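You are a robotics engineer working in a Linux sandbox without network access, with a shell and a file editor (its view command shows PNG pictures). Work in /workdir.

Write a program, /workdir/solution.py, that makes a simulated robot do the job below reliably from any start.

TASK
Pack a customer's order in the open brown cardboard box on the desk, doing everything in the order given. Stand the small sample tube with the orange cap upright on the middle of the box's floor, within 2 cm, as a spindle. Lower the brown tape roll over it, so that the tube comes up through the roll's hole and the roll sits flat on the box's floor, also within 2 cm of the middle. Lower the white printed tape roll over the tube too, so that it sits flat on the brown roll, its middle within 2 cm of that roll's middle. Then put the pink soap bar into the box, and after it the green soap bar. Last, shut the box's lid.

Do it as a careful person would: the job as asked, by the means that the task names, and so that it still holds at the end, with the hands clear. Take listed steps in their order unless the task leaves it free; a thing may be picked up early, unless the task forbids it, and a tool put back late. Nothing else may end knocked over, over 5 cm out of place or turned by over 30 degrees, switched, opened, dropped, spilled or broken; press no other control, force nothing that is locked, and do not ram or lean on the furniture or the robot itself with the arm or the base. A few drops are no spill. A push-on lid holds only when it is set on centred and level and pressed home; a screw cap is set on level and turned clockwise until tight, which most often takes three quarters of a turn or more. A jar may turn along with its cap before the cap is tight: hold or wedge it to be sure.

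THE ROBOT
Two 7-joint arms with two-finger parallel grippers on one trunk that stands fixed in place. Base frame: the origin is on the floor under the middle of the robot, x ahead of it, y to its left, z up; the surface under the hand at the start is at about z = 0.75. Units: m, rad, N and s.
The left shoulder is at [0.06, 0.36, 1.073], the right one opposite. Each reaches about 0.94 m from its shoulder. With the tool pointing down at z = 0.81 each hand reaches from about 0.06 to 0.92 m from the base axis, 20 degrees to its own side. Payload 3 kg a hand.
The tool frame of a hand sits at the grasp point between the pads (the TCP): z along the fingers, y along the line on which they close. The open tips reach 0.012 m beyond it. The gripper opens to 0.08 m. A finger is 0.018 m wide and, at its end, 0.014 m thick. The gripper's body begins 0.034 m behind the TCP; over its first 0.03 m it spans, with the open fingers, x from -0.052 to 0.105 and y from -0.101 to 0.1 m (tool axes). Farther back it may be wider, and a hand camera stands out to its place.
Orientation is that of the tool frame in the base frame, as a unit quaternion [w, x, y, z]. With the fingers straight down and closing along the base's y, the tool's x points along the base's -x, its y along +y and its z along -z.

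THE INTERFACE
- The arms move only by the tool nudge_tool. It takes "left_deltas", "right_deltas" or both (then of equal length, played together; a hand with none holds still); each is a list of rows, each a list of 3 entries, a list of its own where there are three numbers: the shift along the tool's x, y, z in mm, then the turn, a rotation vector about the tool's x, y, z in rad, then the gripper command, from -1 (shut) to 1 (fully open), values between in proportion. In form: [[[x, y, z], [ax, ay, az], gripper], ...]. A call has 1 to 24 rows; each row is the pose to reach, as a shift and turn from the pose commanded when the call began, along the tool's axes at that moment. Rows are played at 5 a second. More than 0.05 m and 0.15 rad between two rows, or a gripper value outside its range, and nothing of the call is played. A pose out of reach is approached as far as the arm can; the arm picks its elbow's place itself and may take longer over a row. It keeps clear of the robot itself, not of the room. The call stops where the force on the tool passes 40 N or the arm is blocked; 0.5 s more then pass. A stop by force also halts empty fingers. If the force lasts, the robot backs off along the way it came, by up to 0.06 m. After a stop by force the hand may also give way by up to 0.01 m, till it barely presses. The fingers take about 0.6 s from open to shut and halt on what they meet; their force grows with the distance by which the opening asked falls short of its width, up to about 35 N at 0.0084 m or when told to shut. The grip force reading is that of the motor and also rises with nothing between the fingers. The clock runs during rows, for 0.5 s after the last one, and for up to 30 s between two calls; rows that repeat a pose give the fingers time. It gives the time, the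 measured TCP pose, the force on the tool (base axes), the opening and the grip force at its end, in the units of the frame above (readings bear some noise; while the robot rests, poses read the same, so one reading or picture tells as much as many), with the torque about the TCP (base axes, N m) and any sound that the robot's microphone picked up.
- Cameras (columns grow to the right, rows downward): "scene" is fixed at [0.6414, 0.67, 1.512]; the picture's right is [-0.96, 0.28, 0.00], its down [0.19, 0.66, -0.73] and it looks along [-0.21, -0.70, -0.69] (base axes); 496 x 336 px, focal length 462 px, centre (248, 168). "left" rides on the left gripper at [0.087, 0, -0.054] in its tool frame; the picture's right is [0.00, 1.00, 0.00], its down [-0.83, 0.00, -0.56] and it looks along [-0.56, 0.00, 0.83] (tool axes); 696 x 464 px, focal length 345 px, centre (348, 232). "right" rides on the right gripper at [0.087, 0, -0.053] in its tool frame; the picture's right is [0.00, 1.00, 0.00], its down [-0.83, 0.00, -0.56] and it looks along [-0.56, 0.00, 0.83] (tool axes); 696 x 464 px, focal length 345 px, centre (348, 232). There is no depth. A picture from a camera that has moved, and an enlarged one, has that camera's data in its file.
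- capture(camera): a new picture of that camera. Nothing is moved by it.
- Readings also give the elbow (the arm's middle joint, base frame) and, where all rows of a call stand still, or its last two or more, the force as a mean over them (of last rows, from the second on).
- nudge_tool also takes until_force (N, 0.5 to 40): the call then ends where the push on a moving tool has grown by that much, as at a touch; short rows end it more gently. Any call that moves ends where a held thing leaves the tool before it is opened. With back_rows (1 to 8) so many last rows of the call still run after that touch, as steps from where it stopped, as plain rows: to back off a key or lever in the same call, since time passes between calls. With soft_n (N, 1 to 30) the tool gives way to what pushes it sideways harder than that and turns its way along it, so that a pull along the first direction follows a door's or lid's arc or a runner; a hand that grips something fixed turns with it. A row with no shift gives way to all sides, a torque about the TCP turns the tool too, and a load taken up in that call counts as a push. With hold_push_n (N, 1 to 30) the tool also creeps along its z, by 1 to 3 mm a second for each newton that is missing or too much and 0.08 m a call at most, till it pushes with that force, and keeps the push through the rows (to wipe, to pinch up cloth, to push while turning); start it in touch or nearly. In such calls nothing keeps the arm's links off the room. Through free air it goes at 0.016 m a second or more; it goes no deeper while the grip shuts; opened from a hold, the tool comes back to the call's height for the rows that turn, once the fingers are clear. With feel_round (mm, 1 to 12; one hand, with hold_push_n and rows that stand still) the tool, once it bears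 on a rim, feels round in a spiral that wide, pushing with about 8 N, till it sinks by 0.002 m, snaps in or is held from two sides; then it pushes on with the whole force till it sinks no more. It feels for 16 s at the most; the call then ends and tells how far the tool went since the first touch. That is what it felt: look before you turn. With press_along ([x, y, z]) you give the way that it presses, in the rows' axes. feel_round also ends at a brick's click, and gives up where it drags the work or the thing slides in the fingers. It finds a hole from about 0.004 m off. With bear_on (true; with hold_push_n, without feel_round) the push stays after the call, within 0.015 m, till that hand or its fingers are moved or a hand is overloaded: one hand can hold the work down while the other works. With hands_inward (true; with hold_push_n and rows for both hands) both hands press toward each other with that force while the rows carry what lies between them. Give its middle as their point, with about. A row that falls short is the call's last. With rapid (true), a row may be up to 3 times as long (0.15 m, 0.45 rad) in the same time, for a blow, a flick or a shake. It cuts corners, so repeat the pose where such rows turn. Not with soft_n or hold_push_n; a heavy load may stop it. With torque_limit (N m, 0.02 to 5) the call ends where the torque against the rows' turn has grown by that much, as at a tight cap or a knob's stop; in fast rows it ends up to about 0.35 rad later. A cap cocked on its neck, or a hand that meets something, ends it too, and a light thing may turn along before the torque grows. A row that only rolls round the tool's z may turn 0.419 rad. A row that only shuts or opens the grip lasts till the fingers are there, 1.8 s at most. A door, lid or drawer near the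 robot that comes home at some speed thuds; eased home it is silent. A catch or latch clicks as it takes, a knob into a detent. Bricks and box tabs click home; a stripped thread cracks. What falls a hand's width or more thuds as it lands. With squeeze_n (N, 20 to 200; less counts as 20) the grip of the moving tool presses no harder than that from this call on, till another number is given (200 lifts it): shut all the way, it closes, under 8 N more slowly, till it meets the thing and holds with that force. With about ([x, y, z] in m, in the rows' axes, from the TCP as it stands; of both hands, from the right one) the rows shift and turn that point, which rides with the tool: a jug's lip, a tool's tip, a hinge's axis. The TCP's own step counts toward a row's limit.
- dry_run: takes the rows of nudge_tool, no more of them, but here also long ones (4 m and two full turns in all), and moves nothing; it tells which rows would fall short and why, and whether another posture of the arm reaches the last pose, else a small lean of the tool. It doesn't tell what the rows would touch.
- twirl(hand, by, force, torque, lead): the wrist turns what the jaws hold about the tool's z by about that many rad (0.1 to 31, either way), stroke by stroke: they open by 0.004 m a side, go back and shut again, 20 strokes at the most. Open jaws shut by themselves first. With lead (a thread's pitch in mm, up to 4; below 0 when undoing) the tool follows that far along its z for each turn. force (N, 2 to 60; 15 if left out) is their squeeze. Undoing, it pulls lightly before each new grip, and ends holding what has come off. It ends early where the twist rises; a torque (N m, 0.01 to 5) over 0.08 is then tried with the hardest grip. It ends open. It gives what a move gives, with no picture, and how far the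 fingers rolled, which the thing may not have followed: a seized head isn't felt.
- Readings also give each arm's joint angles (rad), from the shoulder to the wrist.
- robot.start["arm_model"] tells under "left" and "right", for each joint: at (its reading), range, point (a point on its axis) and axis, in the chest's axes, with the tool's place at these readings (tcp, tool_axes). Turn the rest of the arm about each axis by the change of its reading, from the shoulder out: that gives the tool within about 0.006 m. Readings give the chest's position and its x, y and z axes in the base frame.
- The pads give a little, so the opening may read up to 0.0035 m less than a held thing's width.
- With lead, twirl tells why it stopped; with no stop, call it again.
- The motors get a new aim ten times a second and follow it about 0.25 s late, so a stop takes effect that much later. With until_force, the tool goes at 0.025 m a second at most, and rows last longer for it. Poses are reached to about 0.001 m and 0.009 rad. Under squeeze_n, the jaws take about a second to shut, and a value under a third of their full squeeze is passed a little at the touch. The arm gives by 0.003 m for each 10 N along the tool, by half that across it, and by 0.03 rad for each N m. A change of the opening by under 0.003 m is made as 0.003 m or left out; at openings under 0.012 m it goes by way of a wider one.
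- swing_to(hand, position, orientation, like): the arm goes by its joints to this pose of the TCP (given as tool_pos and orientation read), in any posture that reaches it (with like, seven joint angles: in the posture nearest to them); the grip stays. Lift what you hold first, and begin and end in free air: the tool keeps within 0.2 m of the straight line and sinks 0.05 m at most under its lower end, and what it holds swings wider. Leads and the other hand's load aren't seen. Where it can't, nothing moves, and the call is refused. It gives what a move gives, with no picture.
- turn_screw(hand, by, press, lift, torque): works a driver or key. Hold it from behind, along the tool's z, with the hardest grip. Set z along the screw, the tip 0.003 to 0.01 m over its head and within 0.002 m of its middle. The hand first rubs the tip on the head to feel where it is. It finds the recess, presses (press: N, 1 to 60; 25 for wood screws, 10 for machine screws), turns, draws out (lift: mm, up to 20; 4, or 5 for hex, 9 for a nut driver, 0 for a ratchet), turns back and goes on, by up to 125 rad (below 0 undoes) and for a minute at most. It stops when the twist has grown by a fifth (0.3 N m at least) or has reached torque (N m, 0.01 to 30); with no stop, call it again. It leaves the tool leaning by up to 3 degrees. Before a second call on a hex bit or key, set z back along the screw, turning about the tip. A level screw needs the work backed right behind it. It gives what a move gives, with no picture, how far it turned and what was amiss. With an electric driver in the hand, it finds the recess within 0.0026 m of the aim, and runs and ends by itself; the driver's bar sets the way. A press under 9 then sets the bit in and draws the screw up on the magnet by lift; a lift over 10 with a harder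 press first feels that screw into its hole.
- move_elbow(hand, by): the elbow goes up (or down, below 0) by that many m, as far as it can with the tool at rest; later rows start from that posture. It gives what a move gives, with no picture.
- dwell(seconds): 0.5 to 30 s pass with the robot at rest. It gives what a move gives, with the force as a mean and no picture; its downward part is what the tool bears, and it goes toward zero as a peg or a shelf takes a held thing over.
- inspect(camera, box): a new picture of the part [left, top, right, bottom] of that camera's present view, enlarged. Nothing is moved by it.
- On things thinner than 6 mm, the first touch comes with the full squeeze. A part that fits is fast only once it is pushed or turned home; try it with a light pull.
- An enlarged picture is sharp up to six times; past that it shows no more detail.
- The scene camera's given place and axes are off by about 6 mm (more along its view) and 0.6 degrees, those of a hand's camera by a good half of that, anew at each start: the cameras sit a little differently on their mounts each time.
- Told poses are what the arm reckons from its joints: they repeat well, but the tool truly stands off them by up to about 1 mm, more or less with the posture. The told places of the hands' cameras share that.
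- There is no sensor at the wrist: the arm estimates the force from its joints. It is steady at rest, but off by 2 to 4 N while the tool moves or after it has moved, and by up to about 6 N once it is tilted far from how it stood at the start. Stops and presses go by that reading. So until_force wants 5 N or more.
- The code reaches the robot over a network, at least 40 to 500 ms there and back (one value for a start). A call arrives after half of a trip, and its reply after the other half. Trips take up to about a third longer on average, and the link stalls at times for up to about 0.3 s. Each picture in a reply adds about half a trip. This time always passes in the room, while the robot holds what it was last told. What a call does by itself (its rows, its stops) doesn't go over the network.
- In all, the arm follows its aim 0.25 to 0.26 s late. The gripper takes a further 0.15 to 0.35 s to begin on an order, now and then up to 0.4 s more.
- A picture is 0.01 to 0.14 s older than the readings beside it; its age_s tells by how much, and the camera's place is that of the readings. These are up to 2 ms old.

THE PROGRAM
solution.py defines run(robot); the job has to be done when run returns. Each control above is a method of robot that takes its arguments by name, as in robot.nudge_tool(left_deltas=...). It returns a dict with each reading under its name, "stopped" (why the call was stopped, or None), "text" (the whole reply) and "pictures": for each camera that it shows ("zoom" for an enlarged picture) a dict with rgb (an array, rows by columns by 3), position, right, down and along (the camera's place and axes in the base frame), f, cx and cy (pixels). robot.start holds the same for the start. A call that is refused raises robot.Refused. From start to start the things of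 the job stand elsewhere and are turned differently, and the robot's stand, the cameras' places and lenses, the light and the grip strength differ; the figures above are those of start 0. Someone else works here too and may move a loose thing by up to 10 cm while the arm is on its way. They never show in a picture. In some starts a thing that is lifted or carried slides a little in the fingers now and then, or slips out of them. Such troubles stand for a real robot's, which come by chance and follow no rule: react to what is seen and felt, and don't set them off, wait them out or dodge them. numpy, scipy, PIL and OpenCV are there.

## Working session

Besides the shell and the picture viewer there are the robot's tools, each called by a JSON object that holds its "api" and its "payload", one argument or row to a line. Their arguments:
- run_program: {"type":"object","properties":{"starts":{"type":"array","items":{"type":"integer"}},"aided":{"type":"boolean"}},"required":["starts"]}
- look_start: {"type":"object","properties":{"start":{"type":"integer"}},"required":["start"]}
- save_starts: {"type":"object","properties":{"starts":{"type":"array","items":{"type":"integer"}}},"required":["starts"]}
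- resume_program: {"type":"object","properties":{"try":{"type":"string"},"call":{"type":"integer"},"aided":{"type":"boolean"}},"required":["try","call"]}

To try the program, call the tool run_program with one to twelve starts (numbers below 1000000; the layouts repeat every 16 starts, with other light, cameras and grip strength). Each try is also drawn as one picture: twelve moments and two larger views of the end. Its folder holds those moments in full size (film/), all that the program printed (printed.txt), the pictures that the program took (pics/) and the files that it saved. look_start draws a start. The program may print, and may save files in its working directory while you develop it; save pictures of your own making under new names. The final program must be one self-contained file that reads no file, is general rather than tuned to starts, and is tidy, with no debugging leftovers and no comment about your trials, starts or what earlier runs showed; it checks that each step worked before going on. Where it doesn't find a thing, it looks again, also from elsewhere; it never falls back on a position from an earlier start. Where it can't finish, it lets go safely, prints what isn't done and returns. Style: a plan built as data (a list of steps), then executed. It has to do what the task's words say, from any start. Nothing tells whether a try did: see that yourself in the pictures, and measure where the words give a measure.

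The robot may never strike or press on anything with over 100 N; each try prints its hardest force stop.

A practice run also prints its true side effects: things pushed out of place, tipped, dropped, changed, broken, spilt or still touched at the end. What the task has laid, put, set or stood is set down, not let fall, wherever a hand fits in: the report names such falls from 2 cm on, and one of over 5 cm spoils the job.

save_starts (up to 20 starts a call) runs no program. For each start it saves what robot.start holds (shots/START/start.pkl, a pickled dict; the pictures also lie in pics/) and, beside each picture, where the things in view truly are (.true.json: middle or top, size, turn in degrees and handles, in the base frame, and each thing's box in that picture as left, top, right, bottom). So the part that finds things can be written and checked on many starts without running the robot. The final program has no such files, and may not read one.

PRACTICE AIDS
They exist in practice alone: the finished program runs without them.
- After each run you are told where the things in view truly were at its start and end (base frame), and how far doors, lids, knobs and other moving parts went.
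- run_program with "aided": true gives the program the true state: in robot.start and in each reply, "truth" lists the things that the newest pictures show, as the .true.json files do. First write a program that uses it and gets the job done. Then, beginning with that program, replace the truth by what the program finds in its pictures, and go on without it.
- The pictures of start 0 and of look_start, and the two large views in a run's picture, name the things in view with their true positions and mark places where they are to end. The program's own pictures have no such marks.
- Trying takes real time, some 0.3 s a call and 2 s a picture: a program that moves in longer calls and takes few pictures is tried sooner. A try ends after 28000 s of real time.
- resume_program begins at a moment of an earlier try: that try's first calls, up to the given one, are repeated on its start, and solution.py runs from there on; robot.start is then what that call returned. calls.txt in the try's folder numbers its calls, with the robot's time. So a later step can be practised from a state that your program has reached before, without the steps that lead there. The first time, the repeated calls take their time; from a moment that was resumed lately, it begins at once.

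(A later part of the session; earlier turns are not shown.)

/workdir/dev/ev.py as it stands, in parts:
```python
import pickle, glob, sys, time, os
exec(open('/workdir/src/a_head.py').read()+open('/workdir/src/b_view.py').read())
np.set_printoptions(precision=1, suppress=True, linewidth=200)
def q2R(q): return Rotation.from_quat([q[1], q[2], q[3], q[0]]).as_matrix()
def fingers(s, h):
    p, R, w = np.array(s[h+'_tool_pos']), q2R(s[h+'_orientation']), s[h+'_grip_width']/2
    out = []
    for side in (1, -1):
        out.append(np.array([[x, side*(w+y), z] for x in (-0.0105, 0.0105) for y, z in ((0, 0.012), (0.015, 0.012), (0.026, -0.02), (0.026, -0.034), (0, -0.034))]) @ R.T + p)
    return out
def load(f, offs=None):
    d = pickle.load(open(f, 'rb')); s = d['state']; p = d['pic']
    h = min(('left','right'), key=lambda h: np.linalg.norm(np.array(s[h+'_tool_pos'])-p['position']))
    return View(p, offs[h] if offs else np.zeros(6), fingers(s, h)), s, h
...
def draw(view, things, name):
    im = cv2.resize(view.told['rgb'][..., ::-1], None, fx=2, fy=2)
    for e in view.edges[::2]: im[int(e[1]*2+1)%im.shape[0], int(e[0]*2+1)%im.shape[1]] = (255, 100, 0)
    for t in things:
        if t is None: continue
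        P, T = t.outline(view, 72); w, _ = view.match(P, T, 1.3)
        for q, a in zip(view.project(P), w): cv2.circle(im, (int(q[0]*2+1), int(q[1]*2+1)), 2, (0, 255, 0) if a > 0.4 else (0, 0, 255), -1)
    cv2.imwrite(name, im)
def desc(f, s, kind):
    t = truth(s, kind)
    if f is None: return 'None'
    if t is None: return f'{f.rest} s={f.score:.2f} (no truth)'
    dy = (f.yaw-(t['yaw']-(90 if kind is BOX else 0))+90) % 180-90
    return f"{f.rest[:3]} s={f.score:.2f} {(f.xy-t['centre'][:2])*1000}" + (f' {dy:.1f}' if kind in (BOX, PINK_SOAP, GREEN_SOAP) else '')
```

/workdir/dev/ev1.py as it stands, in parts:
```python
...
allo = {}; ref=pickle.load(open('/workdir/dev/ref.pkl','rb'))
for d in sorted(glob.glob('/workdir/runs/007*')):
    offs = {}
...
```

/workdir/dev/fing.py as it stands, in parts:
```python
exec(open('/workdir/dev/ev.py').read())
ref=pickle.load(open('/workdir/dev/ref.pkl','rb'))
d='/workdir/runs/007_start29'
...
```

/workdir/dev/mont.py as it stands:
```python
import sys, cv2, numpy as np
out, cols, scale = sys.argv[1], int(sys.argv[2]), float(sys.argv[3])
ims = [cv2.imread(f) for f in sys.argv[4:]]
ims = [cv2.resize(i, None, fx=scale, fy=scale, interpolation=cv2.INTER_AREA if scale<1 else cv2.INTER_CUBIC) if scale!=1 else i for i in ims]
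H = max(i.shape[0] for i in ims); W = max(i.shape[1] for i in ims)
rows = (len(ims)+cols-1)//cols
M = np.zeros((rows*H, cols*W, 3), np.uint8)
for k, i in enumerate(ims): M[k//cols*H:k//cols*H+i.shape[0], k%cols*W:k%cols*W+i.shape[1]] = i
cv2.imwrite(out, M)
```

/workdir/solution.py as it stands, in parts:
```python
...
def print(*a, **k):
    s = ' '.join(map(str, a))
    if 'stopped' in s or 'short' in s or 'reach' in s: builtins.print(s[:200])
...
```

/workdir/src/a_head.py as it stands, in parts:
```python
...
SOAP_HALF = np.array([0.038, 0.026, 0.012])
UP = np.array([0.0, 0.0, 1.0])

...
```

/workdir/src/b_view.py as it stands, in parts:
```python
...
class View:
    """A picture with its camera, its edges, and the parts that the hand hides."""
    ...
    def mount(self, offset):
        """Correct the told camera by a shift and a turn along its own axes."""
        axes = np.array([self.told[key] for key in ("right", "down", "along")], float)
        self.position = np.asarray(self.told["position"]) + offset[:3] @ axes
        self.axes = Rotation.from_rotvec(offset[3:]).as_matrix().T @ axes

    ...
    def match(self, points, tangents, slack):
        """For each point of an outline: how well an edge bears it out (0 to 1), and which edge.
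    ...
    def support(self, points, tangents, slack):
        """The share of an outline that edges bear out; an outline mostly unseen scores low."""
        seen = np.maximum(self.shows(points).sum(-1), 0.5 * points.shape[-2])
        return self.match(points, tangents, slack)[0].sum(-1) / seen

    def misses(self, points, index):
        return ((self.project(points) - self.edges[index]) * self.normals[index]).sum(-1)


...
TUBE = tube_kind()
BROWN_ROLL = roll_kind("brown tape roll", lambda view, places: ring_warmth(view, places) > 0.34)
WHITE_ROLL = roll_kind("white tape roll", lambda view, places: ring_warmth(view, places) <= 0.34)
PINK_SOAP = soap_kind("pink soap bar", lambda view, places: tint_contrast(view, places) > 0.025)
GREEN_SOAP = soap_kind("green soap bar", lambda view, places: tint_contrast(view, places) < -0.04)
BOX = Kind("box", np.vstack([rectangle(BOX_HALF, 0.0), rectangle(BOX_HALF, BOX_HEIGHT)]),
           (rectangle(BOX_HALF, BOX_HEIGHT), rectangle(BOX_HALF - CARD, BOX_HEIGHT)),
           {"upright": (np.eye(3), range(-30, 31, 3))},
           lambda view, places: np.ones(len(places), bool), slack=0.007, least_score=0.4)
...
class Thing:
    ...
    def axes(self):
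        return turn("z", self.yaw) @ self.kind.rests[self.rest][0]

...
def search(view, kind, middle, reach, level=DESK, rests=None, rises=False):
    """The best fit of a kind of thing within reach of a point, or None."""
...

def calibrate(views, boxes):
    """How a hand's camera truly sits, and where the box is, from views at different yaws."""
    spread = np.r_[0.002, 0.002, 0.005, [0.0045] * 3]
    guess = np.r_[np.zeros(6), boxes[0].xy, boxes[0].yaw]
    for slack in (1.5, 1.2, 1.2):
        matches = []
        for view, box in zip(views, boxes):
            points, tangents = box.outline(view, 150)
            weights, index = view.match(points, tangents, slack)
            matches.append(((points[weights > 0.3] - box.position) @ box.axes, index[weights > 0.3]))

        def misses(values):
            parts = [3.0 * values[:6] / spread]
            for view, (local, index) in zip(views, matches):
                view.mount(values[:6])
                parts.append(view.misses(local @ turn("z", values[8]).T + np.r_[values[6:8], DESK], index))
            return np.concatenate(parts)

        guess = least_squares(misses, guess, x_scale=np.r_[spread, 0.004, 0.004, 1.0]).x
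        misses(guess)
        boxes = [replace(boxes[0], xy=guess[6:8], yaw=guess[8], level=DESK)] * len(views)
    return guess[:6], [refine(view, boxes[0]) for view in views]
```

```bash
cd /workdir; cat > dev/fing2.py <<'E'
exec(open('/workdir/dev/ev.py').read())
ref=pickle.load(open('/workdir/dev/ref.pkl','rb'))
SEG=np.array([
 [(9,13,8.8),(9,0,8.8)],
 [(9,9.7,7.6),(9,9.7,-6.2)],
 [(9,14.5,7.6),(9,14.5,-6.2)],
 [(8,8.8,-6.3),(-9,9,-6.1)],
 [(-9,9,-6),(-9,0.7,-6)],
 [(-9,0.7,-6),(-9,0.7,0.5)],
 [(9,15.8,-6.6),(10.5,22.7,-18.7)]])/1000.
def load0(f):
    d = pickle.load(open(f, 'rb')); s = d['state']; p = d['pic']
    h = min(('left','right'), key=lambda h: np.linalg.norm(np.array(s[h+'_tool_pos'])-p['position']))
    return View(p), s, h
def model(seg,s,h,n=12):
    p,R,w=np.array(s[h+'_tool_pos']),q2R(s[h+'_orientation']),0.04
    t=np.linspace(0.1,0.9,n)[None,:,None]
    P=(seg[:,:1]*(1-t)+seg[:,1:]*t).reshape(-1,3)+[0,w,0]; T=np.repeat(seg[:,1]-seg[:,0],n,0); T/=np.linalg.norm(T,axis=1,keepdims=True)
    P=np.r_[P,P*[1,-1,1]]; T=np.r_[T,T*[1,-1,1]]
    return P@R.T+p,T@R.T
spread=np.r_[0.002,0.002,0.0045,[0.0045]*3]
def cal(v,P,T,k=3.0):
    ticks=np.arange(-9,10)*0.001
    sh=np.stack(np.meshgrid(ticks,ticks,ticks*1.6),-1).reshape(-1,3)
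    sh=sh[np.linalg.norm(sh/[1,1,1.6],axis=1)<0.0095]
    v.mount(np.zeros(6))
    sc=v.support(P[::3]-(sh@v.axes)[:,None],T[::3],3.0)
    x=np.r_[sh[sc.argmax()],0,0,0]
    for slack in (3,2,1.5,1.2):
        v.mount(x); w,i=v.match(P,T,slack); u=w>0.2
        def res(x):
            v.mount(x); return np.r_[k*x/spread, v.misses(P[u],i[u])]
        x=least_squares(res,x,x_scale=spread,loss='soft_l1').x
    v.mount(x)
    return x,v.support(P,T,1.2)
S=[]
for d in sorted(glob.glob('/workdir/runs/007*')):
    for n in ('box_r1','over_r','box_l1','over_l'):
        v,s,h=load0(f'{d}/d_{n}.pkl'); S.append((d,n,v,s,h))
def evaluate(seg,k,show=False):
    E=[];X=[]
    for d,n,v,s,h in S:
        P,T=model(seg,s,h); x,sc=cal(v,P,T,k); X.append(x)
        errs=[]
        for dist in (0.15,0.31,0.42):
            v.mount(ref[d][h]); Q=v.position+np.array([0,0.15,1])@v.axes*dist; loc=(Q-v.position)@v.axes.T
            v.mount(x); errs.append((v.position+loc@v.axes-Q)@v.axes.T)
        E.append(np.concatenate(errs)*1000)
        if show: print(d[-2:],n,'%.2f'%sc,(x-ref[d][h])*1000,E[-1])
    E=np.array(E); np.set_printoptions(precision=2); print('k',k,'mean',E.mean(0),'sd',E.std(0)); np.set_printoptions(precision=1)
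    return X
X=evaluate(SEG,3.0,True)
# refine the edges with the cameras tied to the reference
M=[]
for (d,n,v,s,h),x in zip(S,X):
    v.mount(x); P,T=model(SEG,s,h); w,i=v.match(P,T,1.5); M.append((w>0.3,i))
def res(z):
    seg=SEG+z[:SEG.size].reshape(SEG.shape); out=[z[:SEG.size]/0.0005]
    for j,((d,n,v,s,h),(u,i)) in enumerate(zip(S,M)):
        dx=z[SEG.size+6*(j//2):SEG.size+6*(j//2)+6]
        v.mount(ref[d][h]+dx); P,T=model(seg,s,h); out+= [v.misses(P[u],i[u]), dx/np.r_[[0.0003]*3,[0.001]*3]]
    return np.concatenate(out)
z=least_squares(res,np.zeros(SEG.size+6*len(S)//2),x_scale=1e-3,loss='soft_l1',max_nfev=8).x
seg=np.round((SEG+z[:SEG.size].reshape(SEG.shape))*1000,1); print(seg.tolist())
for k in (0.5,1,2,4): evaluate(seg/1000,k,k==1)
E
time python3 dev/fing2.py
```

```text
18 box_r1 0.86 [-0.4 -0.9 -1.2 -3.3  4.5 -3. ] [ 0.3 -0.4 -1.3  1.1  0.1 -1.3  1.7  0.5 -1.4]
18 over_r 0.85 [-0.4 -0.  -1.1  4.3  4.3 -3.1] [ 0.3 -0.7 -1.   1.1 -1.3 -0.9  1.6 -1.8 -0.8]
18 box_l1 0.85 [ 0.5  0.3 -1.   2.   1.6  0.3] [ 0.7  0.  -0.9  0.9 -0.3 -0.9  1.1 -0.5 -0.8]
18 over_l 0.85 [ 0.7  1.  -1.3 10.9  1.4  0.7] [ 0.9 -0.7 -1.   1.1 -2.4 -0.8  1.3 -3.6 -0.6]
19 box_r1 0.85 [-0.2 -0.9 -1.7 -3.4  4.  -4.9] [ 0.5 -0.4 -1.8  1.2  0.2 -1.9  1.7  0.6 -2. ]
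19 over_r 0.85 [-0.4 -0.4 -1.9  2.9  3.3 -6.4] [ 0.2 -0.9 -1.8  0.9 -1.3 -1.7  1.3 -1.6 -1.7]
19 box_l1 0.88 [ 0.4  0.1 -0.9  1.7 -1.   0.1] [ 0.2 -0.2 -0.9  0.  -0.4 -0.8 -0.1 -0.6 -0.8]
19 over_l 0.88 [ 0.4  0.6 -0.9  5.3 -1.5 -0.5] [ 0.2 -0.2 -0.8 -0.  -1.1 -0.7 -0.2 -1.7 -0.6]
20 box_r1 0.85 [ 0.6 -0.2 -1.  -4.1  1.4 -1.6] [ 0.8  0.4 -1.1  1.1  1.1 -1.2  1.3  1.5 -1.3]
20 over_r 0.84 [ 1.3  0.  -1.2 -0.2 -2.1 -1.3] [ 1.   0.1 -1.2  0.7  0.1 -1.2  0.5  0.1 -1.2]
20 box_l1 0.88 [ 1.6 -0.5 -0.7 -2.9 -7.2 -0.3] [ 0.5 -0.1 -0.8 -0.7  0.4 -0.8 -1.4  0.7 -0.8]
20 over_l 0.86 [ 1.7  0.1 -1.1  1.2 -7.   1.4] [ 0.6 -0.1 -1.1 -0.6 -0.3 -1.  -1.4 -0.4 -1. ]
21 box_r1 0.88 [-2.2 -0.1 -1.3 -0.1  4.8  1.8] [-1.5 -0.  -1.3 -0.8 -0.  -1.3 -0.3 -0.  -1.3]
21 over_r 0.85 [-1.8  0.3 -1.3  1.2  4.8  1.4] [-1.1  0.1 -1.2 -0.3 -0.1 -1.2  0.2 -0.2 -1.1]
21 box_l1 0.85 [-0.2  0.8 -1.7 -0.3  0.8  2. ] [-0.1  0.9 -1.7 -0.   0.9 -1.7  0.   1.  -1.7]
21 over_l 0.84 [-0.4  1.  -2.2  2.5  0.2  1.7] [-0.4  0.6 -2.1 -0.4  0.2 -2.1 -0.4 -0.1 -2. ]
23 box_r1 0.88 [-0.6 -0.1 -0.7  3.7  3.2 -3.5] [-0.  -0.7 -0.6  0.6 -1.3 -0.5  1.  -1.7 -0.4]
23 over_r 0.86 [-0.6  0.5 -1.5  6.5  2.7 -4.4] [-0.1 -0.5 -1.3  0.4 -1.5 -1.2  0.8 -2.2 -1.1]
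23 box_l1 0.88 [-0.6  1.1 -1.3  1.8  5.4 -1.5] [ 0.3  0.8 -1.3  1.1  0.5 -1.3  1.8  0.3 -1.2]
23 over_l 0.88 [-0.5  1.3 -1.4  3.2  5.3  0. ] [ 0.3  0.8 -1.3  1.1  0.3 -1.3  1.7 -0.1 -1.3]
25 box_r1 0.87 [-0.6  0.3 -0.6 -2.9  0.8  5.5] [-0.6  0.7 -0.6 -0.6  1.2 -0.7 -0.6  1.5 -0.7]
25 over_r 0.84 [-0.4  0.5 -0.8 -0.8  0.4  0.6] [-0.4  0.6 -0.8 -0.4  0.7 -0.9 -0.3  0.8 -0.9]
25 box_l1 0.86 [ 0.3 -0.3 -0.9 -1.1 -1.3 -0.5] [ 0.1 -0.2 -0.9 -0.1  0.  -0.9 -0.3  0.1 -0.9]
25 over_l 0.86 [ 0.5  0.3 -1.2  4.3 -1.2  1.2] [ 0.3 -0.4 -1.1  0.1 -1.1 -1.  -0.1 -1.5 -0.9]
29 box_r1 0.85 [ 1.  -0.6 -0.9 -1.6 -3.1  1.5] [ 0.5 -0.4 -0.9 -0.  -0.1 -1.  -0.4  0.1 -1. ]
29 over_r 0.85 [ 0.7 -0.3 -0.4  3.  -4.8  1.1] [-0.  -0.8 -0.3 -0.8 -1.2 -0.2 -1.3 -1.6 -0.2]
29 box_l1 0.88 [ 0.4  0.1 -0.6  0.4 -1.5 -2.3] [ 0.2  0.  -0.6  0.  -0.1 -0.6 -0.1 -0.1 -0.6]
29 over_l 0.87 [ 0.5 -0.  -0.6  3.3 -1.1 -0.4] [ 0.4 -0.5 -0.5  0.2 -1.1 -0.4  0.1 -1.4 -0.4]
31 box_r1 0.87 [ 1.2 -0.4 -1.  -1.2 -5.3  0.3] [ 0.4 -0.2 -1.1 -0.5 -0.  -1.1 -1.1  0.1 -1.1]
31 over_r 0.85 [ 1.3 -0.3 -1.3  0.3 -6.  -2.4] [ 0.4 -0.4 -1.3 -0.5 -0.4 -1.3 -1.1 -0.5 -1.4]
31 box_l1 0.88 [ 0.6  0.4 -0.7 -2.4  3.8 -5.1] [ 1.2  0.7 -0.7  2.   1.1 -0.8  2.5  1.4 -0.8]
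31 over_l 0.89 [ 0.4  0.4 -0.8  1.2  4.  -3.7] [ 1.1  0.2 -0.7  1.8 -0.  -0.7  2.3 -0.1 -0.7]
k 3.0 mean [ 0.22 -0.05 -1.07  0.31 -0.22 -1.04  0.37 -0.35 -1.02] sd [0.57 0.5  0.4  0.77 0.85 0.41 1.1  1.16 0.43]
[[[7.3, 12.9, 10.5], [6.5, 1.0, 10.8]], [[8.9, 9.3, 8.0], [9.0, 9.4, -5.8]], [[8.7, 14.4, 7.9], [8.7, 14.6, -5.8]], [[7.8, 8.0, -6.3], [-8.9, 8.3, -6.0]], [[-9.0, 8.4, -5.7], [-8.8, 0.4, -5.6]], [[-9.1, 0.4, -5.7], [-9.1, 0.3, 0.7]], [[9.0, 15.7, -6.2], [10.4, 22.3, -18.3]]]
k 0.5 mean [ 0.3  -0.01 -0.17  0.86 -0.26 -0.12  1.25 -0.43 -0.1 ] sd [0.57 0.58 0.41 0.72 1.41 0.4  0.96 2.07 0.42]
18 box_r1 0.88 [-0.5 -0.9 -0.2 -4.5  5.9 -3.4] [ 0.4 -0.3 -0.3  1.4  0.5 -0.4  2.1  1.  -0.5]
18 over_r 0.89 [-0.4  0.2 -0.3  5.4  4.3 -3.1] [ 0.3 -0.7 -0.1  1.1 -1.5  0.   1.6 -2.1  0.1]
18 box_l1 0.86 [ 0.  -0.1  0.2 -3.5  4.9 -1.7] [ 0.8  0.4  0.1  1.6  1.   0.   2.1  1.4 -0. ]
18 over_l 0.91 [ 0.2  1.4 -0.6 15.6  4.6 -1.4] [ 1.  -0.9 -0.3  1.7 -3.4  0.1  2.3 -5.1  0.4]
19 box_r1 0.88 [-0.4 -0.9 -0.8 -4.2  5.6 -5.2] [ 0.6 -0.3 -0.9  1.6  0.4 -1.   2.3  0.9 -1.1]
19 over_r 0.90 [-0.5  0.  -1.1  6.8  3.6 -6.4] [ 0.2 -1.  -1.   0.9 -2.1 -0.8  1.4 -2.8 -0.7]
19 box_l1 0.90 [ 0.  -0.2  0.2 -2.4  1.9 -1.4] [ 0.3  0.2  0.1  0.6  0.6  0.   0.8  0.9 -0. ]
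19 over_l 0.92 [ 0.3  0.8 -0.2  8.  -0.7 -1.1] [ 0.2 -0.4 -0.   0.2 -1.6  0.2  0.1 -2.5  0.3]
20 box_r1 0.87 [ 0.3 -0.3 -0.1 -6.   3.4 -2.3] [ 0.9  0.6 -0.2  1.5  1.6 -0.4  1.9  2.2 -0.5]
20 over_r 0.87 [ 1.2  0.3 -0.4  1.5 -0.9 -1.6] [ 1.1  0.  -0.3  0.9 -0.2 -0.3  0.9 -0.4 -0.3]
20 box_l1 0.90 [ 1.2 -0.5  0.2 -3.9 -4.3 -1.3] [ 0.6  0.   0.2 -0.1  0.7  0.1 -0.5  1.1  0.1]
20 over_l 0.90 [ 1.2  0.4 -0.4  4.7 -3.3  0. ] [ 0.7 -0.3 -0.3  0.1 -1.  -0.1 -0.2 -1.5 -0.1]
21 box_r1 0.90 [-2.2 -0.3 -0.1 -3.7  5.1  1.9] [-1.5  0.2 -0.2 -0.7  0.8 -0.3 -0.2  1.2 -0.4]
21 over_r 0.88 [-1.8  0.5 -0.3  2.5  4.8  1.3] [-1.   0.1 -0.3 -0.3 -0.3 -0.2  0.2 -0.6 -0.1]
21 box_l1 0.88 [-0.3  0.4 -0.5 -4.7  1.7  1.6] [-0.1  1.2 -0.6  0.2  1.9 -0.7  0.3  2.4 -0.8]
21 over_l 0.89 [-0.5  1.7 -1.6  9.5  1.1  1.7] [-0.3  0.2 -1.3 -0.2 -1.3 -1.1 -0.1 -2.3 -0.9]
23 box_r1 0.90 [-0.8 -0.3  0.4  1.1  4.4 -4.1] [-0.  -0.5  0.4  0.8 -0.6  0.4  1.3 -0.7  0.5]
23 over_r 0.89 [-0.8  0.8 -0.6  8.5  3.6 -4.9] [-0.1 -0.5 -0.4  0.6 -1.9 -0.2  1.  -2.8 -0.1]
23 box_l1 0.92 [-0.6  1.  -0.3  0.2  5.8 -1.6] [ 0.3  1.  -0.3  1.2  0.9 -0.3  1.9  0.9 -0.3]
23 over_l 0.92 [-0.5  1.6 -0.6  5.7  5.3  0.3] [ 0.3  0.7 -0.5  1.1 -0.2 -0.4  1.7 -0.8 -0.3]
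25 box_r1 0.90 [-0.8  0.3  0.4 -3.4  3.1  4.3] [-0.5  0.8  0.3 -0.1  1.4  0.2  0.2  1.8  0.2]
25 over_r 0.88 [-0.6  0.8 -0.1  2.   1.4 -0.2] [-0.4  0.5 -0.  -0.1  0.2  0.   0.  -0.1  0. ]
25 box_l1 0.89 [ 0.1 -0.4  0.1 -3.1  0.2 -1.1] [ 0.1  0.   0.   0.2  0.5 -0.1  0.2  0.9 -0.1]
25 over_l 0.90 [ 0.5  0.2 -0.3  3.1 -0.6  1. ] [ 0.3 -0.3 -0.2  0.2 -0.8 -0.1  0.1 -1.1 -0.1]
29 box_r1 0.86 [ 0.4 -0.8  0.1 -3.9  1.3 -0.5] [ 0.6 -0.2  0.   0.9  0.4 -0.   1.   0.9 -0.1]
29 over_r 0.88 [ 0.2  0.1  0.4  6.1 -0.9 -0.4] [ 0.1 -0.8  0.6 -0.  -1.8  0.7 -0.1 -2.5  0.8]
29 box_l1 0.91 [ 0.2 -0.1  0.3 -1.7  0.4 -2.9] [0.3 0.2 0.3 0.4 0.4 0.2 0.5 0.6 0.2]
29 over_l 0.91 [ 0.3  0.1  0.2  4.6  0.7 -0.9] [ 0.4 -0.6  0.3  0.6 -1.3  0.4  0.6 -1.8  0.5]
31 box_r1 0.89 [ 0.9 -0.5 -0.1 -2.6 -3.  -0.5] [ 0.4 -0.1 -0.1 -0.1  0.3 -0.2 -0.4  0.6 -0.2]
31 over_r 0.88 [ 1.  -0.3 -0.4  0.2 -3.9 -2.9] [ 0.5 -0.3 -0.4 -0.  -0.3 -0.4 -0.4 -0.4 -0.4]
31 box_l1 0.91 [ 0.6  0.4  0.3 -3.1  3.5 -5.4] [1.2 0.8 0.3 1.9 1.3 0.2 2.4 1.7 0.2]
31 over_l 0.92 [ 0.3  0.8  0.   5.   4.7 -4.2] [ 1.1  0.1  0.1  1.9 -0.7  0.3  2.5 -1.3  0.3]
k 1 mean [ 0.27  0.01 -0.16  0.62 -0.19 -0.13  0.86 -0.33 -0.1 ] sd [0.57 0.54 0.4  0.71 1.21 0.4  0.95 1.75 0.41]
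k 2 mean [ 0.25  0.05 -0.14  0.42 -0.03 -0.13  0.53 -0.09 -0.12] sd [0.57 0.5  0.39 0.74 0.9  0.4  1.03 1.27 0.41]
k 4 mean [ 0.23  0.11 -0.12  0.3   0.18 -0.13  0.34  0.23 -0.13] sd [0.56 0.46 0.39 0.76 0.68 0.4  1.1  0.92 0.41]
real	0m34.410s
user	0m33.980s
sys	0m2.126s
```

```bash
cd /workdir; python3 - <<'E'
s=open('src/b_view.py').read()
a=s.index('def calibrate(')
s=s[:a]+'''# Straight edges of one finger in the tool frame, in mm; y counts from the pad's face.
FINGER_EDGES = np.array([
    [(7.3, 12.9, 10.5), (6.5, 1.0, 10.8)], [(8.9, 9.3, 8.0), (9.0, 9.4, -5.8)],
    [(8.7, 14.4, 7.9), (8.7, 14.6, -5.8)], [(7.8, 8.0, -6.3), (-8.9, 8.3, -6.0)],
    [(-9.0, 8.4, -5.7), (-8.8, 0.4, -5.6)], [(-9.1, 0.4, -5.7), (-9.1, 0.3, 0.7)],
    [(9.0, 15.7, -6.2), (10.4, 22.3, -18.3)]]) / 1000


def calibrate(picture, tcp, axes):
    """How a hand's camera truly sits, from where it shows the open fingers; None if it doesn't."""
    view = View(picture)
    starts, chords = FINGER_EDGES[:, 0] + [0, WIDE_OPEN / 2, 0], FINGER_EDGES[:, 1] - FINGER_EDGES[:, 0]
    points = np.vstack([starts + share * chords for share in np.linspace(0.1, 0.9, 12)])
    tangents = np.tile(chords / np.linalg.norm(chords, axis=1, keepdims=True), (12, 1))
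    points, tangents = (np.r_[part, part * [1, -1, 1]] @ axes.T for part in (points, tangents))
    points += tcp
    ticks = np.arange(-9, 10) * 0.001
    shifts = np.stack(np.meshgrid(ticks, ticks, ticks), -1).reshape(-1, 3)
    shifts = shifts[np.linalg.norm(shifts, axis=1) < 0.0095] * [1, 1, 1.7]
    scores = view.support(points[::3] - (shifts @ view.axes)[:, None], tangents[::3], 3.0)
    offset = np.r_[shifts[scores.argmax()], 0.0, 0.0, 0.0]
    spread = np.r_[0.002, 0.002, [0.0045] * 4]

    def misses(values, used, index):
        view.mount(values)
        return np.r_[4.0 * values / spread, view.misses(points[used], index[used])]

    for slack in (3.0, 2.0, 1.5, 1.2):
        view.mount(offset)
        weights, index = view.match(points, tangents, slack)
        offset = least_squares(misses, offset, x_scale=spread, loss="soft_l1", args=(weights > 0.2, index)).x
    return offset if view.support(points, tangents, 1.2) > 0.6 else None
'''
open('src/b_view.py','w').write(s)
s=open('src/a_head.py').read()
s=s.replace("UP = np.array","WIDE_OPEN = 0.08\nUP = np.array")
open('src/a_head.py','w').write(s)
E
cat > dev/ev1.py <<'E'
exec(open('/workdir/dev/ev.py').read())
allo = {}; ref=pickle.load(open('/workdir/dev/ref.pkl','rb'))
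for d in sorted(glob.glob('/workdir/runs/007*')):
    offs = {}
    for h in ('right', 'left'):
        D=pickle.load(open(f'{d}/d_box_{h[0]}1.pkl','rb')); s=D['state']
        t0=time.process_time()
        offs[h]=calibrate(D['pic'],np.array(s[h+'_tool_pos']),q2R(s[h+'_orientation']))
        t1=time.process_time()
        out=[]
        for i in (1,2):
            v,s,_=load(f'{d}/d_box_{h[0]}{i}.pkl',offs)
            out.append(desc(search(v, BOX, [0.35, -0.05], 0.2),s,BOX))
        print(d[-2:],h[0],(offs[h]-ref[d][h])*1000,out,'t %.1f %.1f'%(t1-t0,time.process_time()-t1))
    allo[d] = offs
for d,f in (('004_start0','a_soap_%s_above'),):
    offs={}
    for h in ('right','left'):
        D=pickle.load(open(f'/workdir/runs/{d}/{f%h}.pkl','rb')); s=D['state']
        offs[h]=calibrate(D['pic'],np.array(s[h+'_tool_pos']),q2R(s[h+'_orientation'])); print(offs[h]*1000)
    allo['/workdir/runs/'+d]=offs
pickle.dump(allo, open('/workdir/dev/offs.pkl', 'wb'))
E
python3 dev/ev1.py
cat > dev/ev2.py <<'E'
exec(open('/workdir/dev/ev.py').read())
allo=pickle.load(open('/workdir/dev/offs.pkl','rb'))
K=[TUBE,BROWN_ROLL,WHITE_ROLL,PINK_SOAP,GREEN_SOAP]
for d in sorted(glob.glob('/workdir/runs/007*')):
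    for n in ('over_r','over_l'):
        v,s,h=load(f'{d}/d_{n}.pkl',allo[d]); out=[]; ts=[]
        for k in K:
            t0=time.process_time(); f=search(v,k,[0.6,0.1],0.4); ts.append(time.process_time()-t0); out.append(desc(f,s,k))
        print(d[-2:],n[-1],' | '.join(out),np.array(ts))
E
python3 dev/ev2.py
```

```text
18 r [-0.4 -0.9 -0.3 -3.9  4.5 -3. ] ['upr s=0.57 [-0.5  0.9] 0.6', 'upr s=0.59 [-1.7 -0. ] 0.8'] t 0.3 4.1
18 l [ 0.5  0.4 -0.1  2.   1.5  0.3] ['upr s=0.57 [-1.3  0.2] 0.7', 'upr s=0.57 [-0.5 -0. ] 0.3'] t 0.2 3.9
19 r [-0.2 -0.9 -0.8 -3.7  3.8 -4.8] ['upr s=0.45 [-1.5 -0.4] 1.0', 'upr s=0.51 [-1.8  1.9] 0.8'] t 0.2 4.2
19 l [ 0.4  0.1 -0.   1.3 -0.9  0.2] ['upr s=0.48 [-0.7 -3.5] -0.2', 'upr s=0.56 [-0.4  2.1] -0.3'] t 0.2 4.0
20 r [ 0.6 -0.1 -0.1 -4.4  1.  -1.4] ['upr s=0.63 [1.1 1. ] -0.2', 'upr s=0.66 [ 0.7 -1.6] 0.0'] t 0.2 3.9
20 l [ 1.6 -0.5  0.2 -3.5 -7.5 -0.2] ['upr s=0.61 [ 0.4 -1.4] -0.2', 'upr s=0.62 [-1.5 -0.2] -0.4'] t 0.2 3.9
21 r [-2.2 -0.  -0.3 -0.2  4.8  2. ] ['upr s=0.58 [-0.9 -0.3] -0.3', 'upr s=0.60 [ 0.6 -1.7] 0.2'] t 0.2 4.0
21 l [-0.2  0.9 -0.7 -0.1  0.7  1.9] ['upr s=0.59 [ 0.7 -0.6] 0.3', 'upr s=0.60 [-0.2 -0.8] -0.0'] t 0.2 3.8
23 r [-0.6 -0.1  0.3  3.3  3.1 -3.6] ['upr s=0.54 [-1.9 -3.9] 0.5', 'upr s=0.55 [-0.5 -1.4] 0.9'] t 0.3 4.3
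23 l [-0.6  1.1 -0.4  1.5  5.3 -1.7] ['upr s=0.53 [-0.8 -2.8] -0.0', 'upr s=0.52 [-0.4 -5.5] 0.0'] t 0.2 4.0
25 r [-0.5  0.3  0.3 -3.5  0.9  5.7] ['upr s=0.54 [-0.2  0.3] 0.2', 'upr s=0.52 [-3.8  1.8] -0.2'] t 0.2 4.0
25 l [ 0.3 -0.3 -0.  -1.7 -1.5 -0.5] ['upr s=0.55 [-2.6 -0.3] -0.3', 'upr s=0.58 [-3.8 -0.5] -0.2'] t 0.2 3.9
29 r [ 1.  -0.6  0.  -1.7 -3.4  1.2] ['upr s=0.59 [-0.8 -0.2] 0.2', 'upr s=0.62 [-0.1  0.5] 0.1'] t 0.2 3.9
29 l [ 0.4  0.   0.2 -0.1 -1.5 -2.2] ['upr s=0.61 [-0.3 -0.1] 0.3', 'upr s=0.64 [-0.2  0. ] -0.1'] t 0.2 3.7
31 r [ 1.2 -0.4 -0.1 -1.9 -5.9  0.3] ['upr s=0.56 [-2.1 -0.7] -0.1', 'upr s=0.55 [-1.6  0.7] -0.2'] t 0.2 3.9
31 l [ 0.6  0.4  0.3 -2.9  3.7 -5.1] ['upr s=0.61 [1.3 1.1] 0.4', 'upr s=0.55 [-0.7 -1.5] 0.3'] t 0.2 3.9
[-0.7  3.8  3.4  0.1 -0.6 -0.6]
[3.3 2.2 1.3 0.4 0.3 1.8]
18 r upr s=0.60 [ 0.1 -0.2] | upr s=0.72 [0.6 1. ] | upr s=0.50 [-1.1  1.2] | upr s=0.72 [-245.1 -396. ] 87.7 | lyi s=0.71 [2.4 0.3] -0.5 [4.  0.4 0.4 3.2 1.8]
18 l upr s=0.65 [-0.4  1.1] | upr s=0.75 [-0.2  0.8] | upr s=0.61 [-0.9  1. ] | lyi s=0.77 [0.4 1.1] 0.2 | on  s=0.52 [105.1 325.8] -23.3 [2.3 0.3 0.5 2.  1.8]
19 r upr s=0.67 [0.1 0.7] | upr s=0.73 [0.5 0.9] | upr s=0.51 [-1.3  3.5] | upr s=0.62 [-183.  -338.1] -34.0 | lyi s=0.73 [1.6 1.5] -1.0 [4.1 0.4 0.4 3.6 2.1]
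19 l lyi s=0.68 [161.2  21.6] | upr s=0.73 [-0.7 -0.3] | upr s=0.53 [-0.6  0.8] | lyi s=0.73 [  76.9 -245.2] -32.1 | lyi s=0.80 [0.1 0.8] -0.8 [3.  0.3 0.6 2.4 2. ]
20 r upr s=0.64 [0.8 0.4] | upr s=0.78 [1.2 1. ] | upr s=0.48 [0.6 1.7] | on  s=0.74 [  56.  -244.3] -78.1 | lyi s=0.84 [1.8 0.8] -0.6 [3.3 0.3 0.5 2.9 2.1]
20 l upr s=0.69 [ 0.4 -1. ] | upr s=0.84 [ 0.2 -2.3] | upr s=0.64 [ 0.6 -0.6] | lyi s=0.81 [ 1.6 -1.3] 0.1 | lyi s=0.88 [ 1.7 -3. ] -0.0 [2.1 0.2 0.7 1.9 1.8]
21 r upr s=0.64 [ 0.4 -0.3] | upr s=0.69 [ 0.2 -1. ] | upr s=0.27 [  17.3 -597. ] | on  s=0.66 [  60.1 -174.2] -31.3 | upr s=0.63 [-181.1 -235.6] -47.0 [2.9 0.3 0.6 3.3 1.7]
21 l upr s=0.69 [-0.2  0.1] | upr s=0.78 [ 0.4 -0.7] | upr s=0.64 [0.5 1.5] | lyi s=0.59 [ 2.3 -1. ] 1.0 | on  s=0.59 [116.4 269.3] 43.8 [2.3 0.2 0.6 1.9 1.7]
23 r upr s=0.72 [-1.4 -0.5] | upr s=0.75 [-0.9  0.4] | upr s=0.28 [   1.1 -590.2] | on  s=0.77 [-5.5 -0.4] 0.6 | lyi s=0.73 [-0.7  0.8] 0.5 [2.1 0.1 0.7 3.4 1.9]
23 l lyi s=0.75 [210.3  19.1] | upr s=0.81 [1.2 0.9] | upr s=0.70 [-0.   1.3] | lyi s=0.76 [  87.6 -243.2] -19.6 | lyi s=0.55 [141.6 262.5] 31.1 [2.1 0.2 0.8 2.2 2. ]
25 r upr s=0.67 [1.2 0.6] | upr s=0.73 [ 0.9 -0.5] | upr s=0.29 [ -21.2 -592.5] | lyi s=0.78 [ 1.8 -0.2] -0.9 | lyi s=0.69 [ 1.7 -2.1] -0.6 [2.3 0.2 0.7 3.6 1.7]
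25 l upr s=0.69 [ 0.  -0.3] | upr s=0.83 [ 0.2 -0.7] | upr s=0.68 [-0.3  0.4] | lyi s=0.86 [ 0.2 -0.5] 0.6 | lyi s=0.66 [ 2.  -0.5] 0.6 [2.  0.2 0.7 2.2 1.8]
29 r upr s=0.66 [0.3 1. ] | upr s=0.75 [-0.2  0.4] | upr s=0.52 [0.8 1.3] | on  s=0.71 [ 55.4 -67. ] -88.4 | lyi s=0.82 [ 1.4 -0.1] 1.0 [2.2 0.1 0.7 3.2 1.9]
29 l lyi s=0.65 [220.5 165.6] | upr s=0.85 [ 0.4 -1.1] | upr s=0.76 [ 0.1 -0.2] | lyi s=0.84 [ 1.1 -0. ] 0.7 | lyi s=0.85 [ 1.5 -0.6] 1.3 [1.7 0.1 0.7 1.9 1.9]
31 r upr s=0.68 [ 0.2 -0.6] | upr s=0.83 [-0.3 -0.4] | upr s=0.30 [  -2.7 -643.6] | lyi s=0.83 [-0.1 -0.4] -0.1 | lyi s=0.83 [ 0.7 -0.4] 0.2 [3.2 0.3 0.5 3.7 1.9]
31 l upr s=0.64 [2.7 2.1] | upr s=0.78 [3.3 2.1] | upr s=0.61 [0.7 2.3] | lyi s=0.84 [2.  1.4] 0.6 | lyi s=0.58 [169.5 273.5] -6.1 [2.  0.2 0.7 2.2 1.7]
```

```bash
cd /workdir; cat > /tmp/d5.py <<'E'
exec(open('/workdir/dev/ev.py').read())
allo=pickle.load(open('/workdir/dev/offs.pkl','rb'))
fs=[]
for st,n,ks in ((18,'over_r',[PINK_SOAP]),(23,'over_l',[TUBE,PINK_SOAP,GREEN_SOAP]),(21,'over_r',[PINK_SOAP,GREEN_SOAP]),(29,'over_l',[TUBE])):
    d=f'/workdir/runs/007_start{st}'
    v,s,h=load(f'{d}/d_{n}.pkl',allo[d])
    draw(v,[search(v,k,[0.6,0.1],0.4) for k in ks],f'/tmp/b_{st}.png'); fs.append(f'/tmp/b_{st}.png')
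os.system('python3 dev/mont.py /tmp/z.png 2 0.65 '+' '.join(fs))
E
python3 /tmp/d5.py
```

```text
(no output)
```

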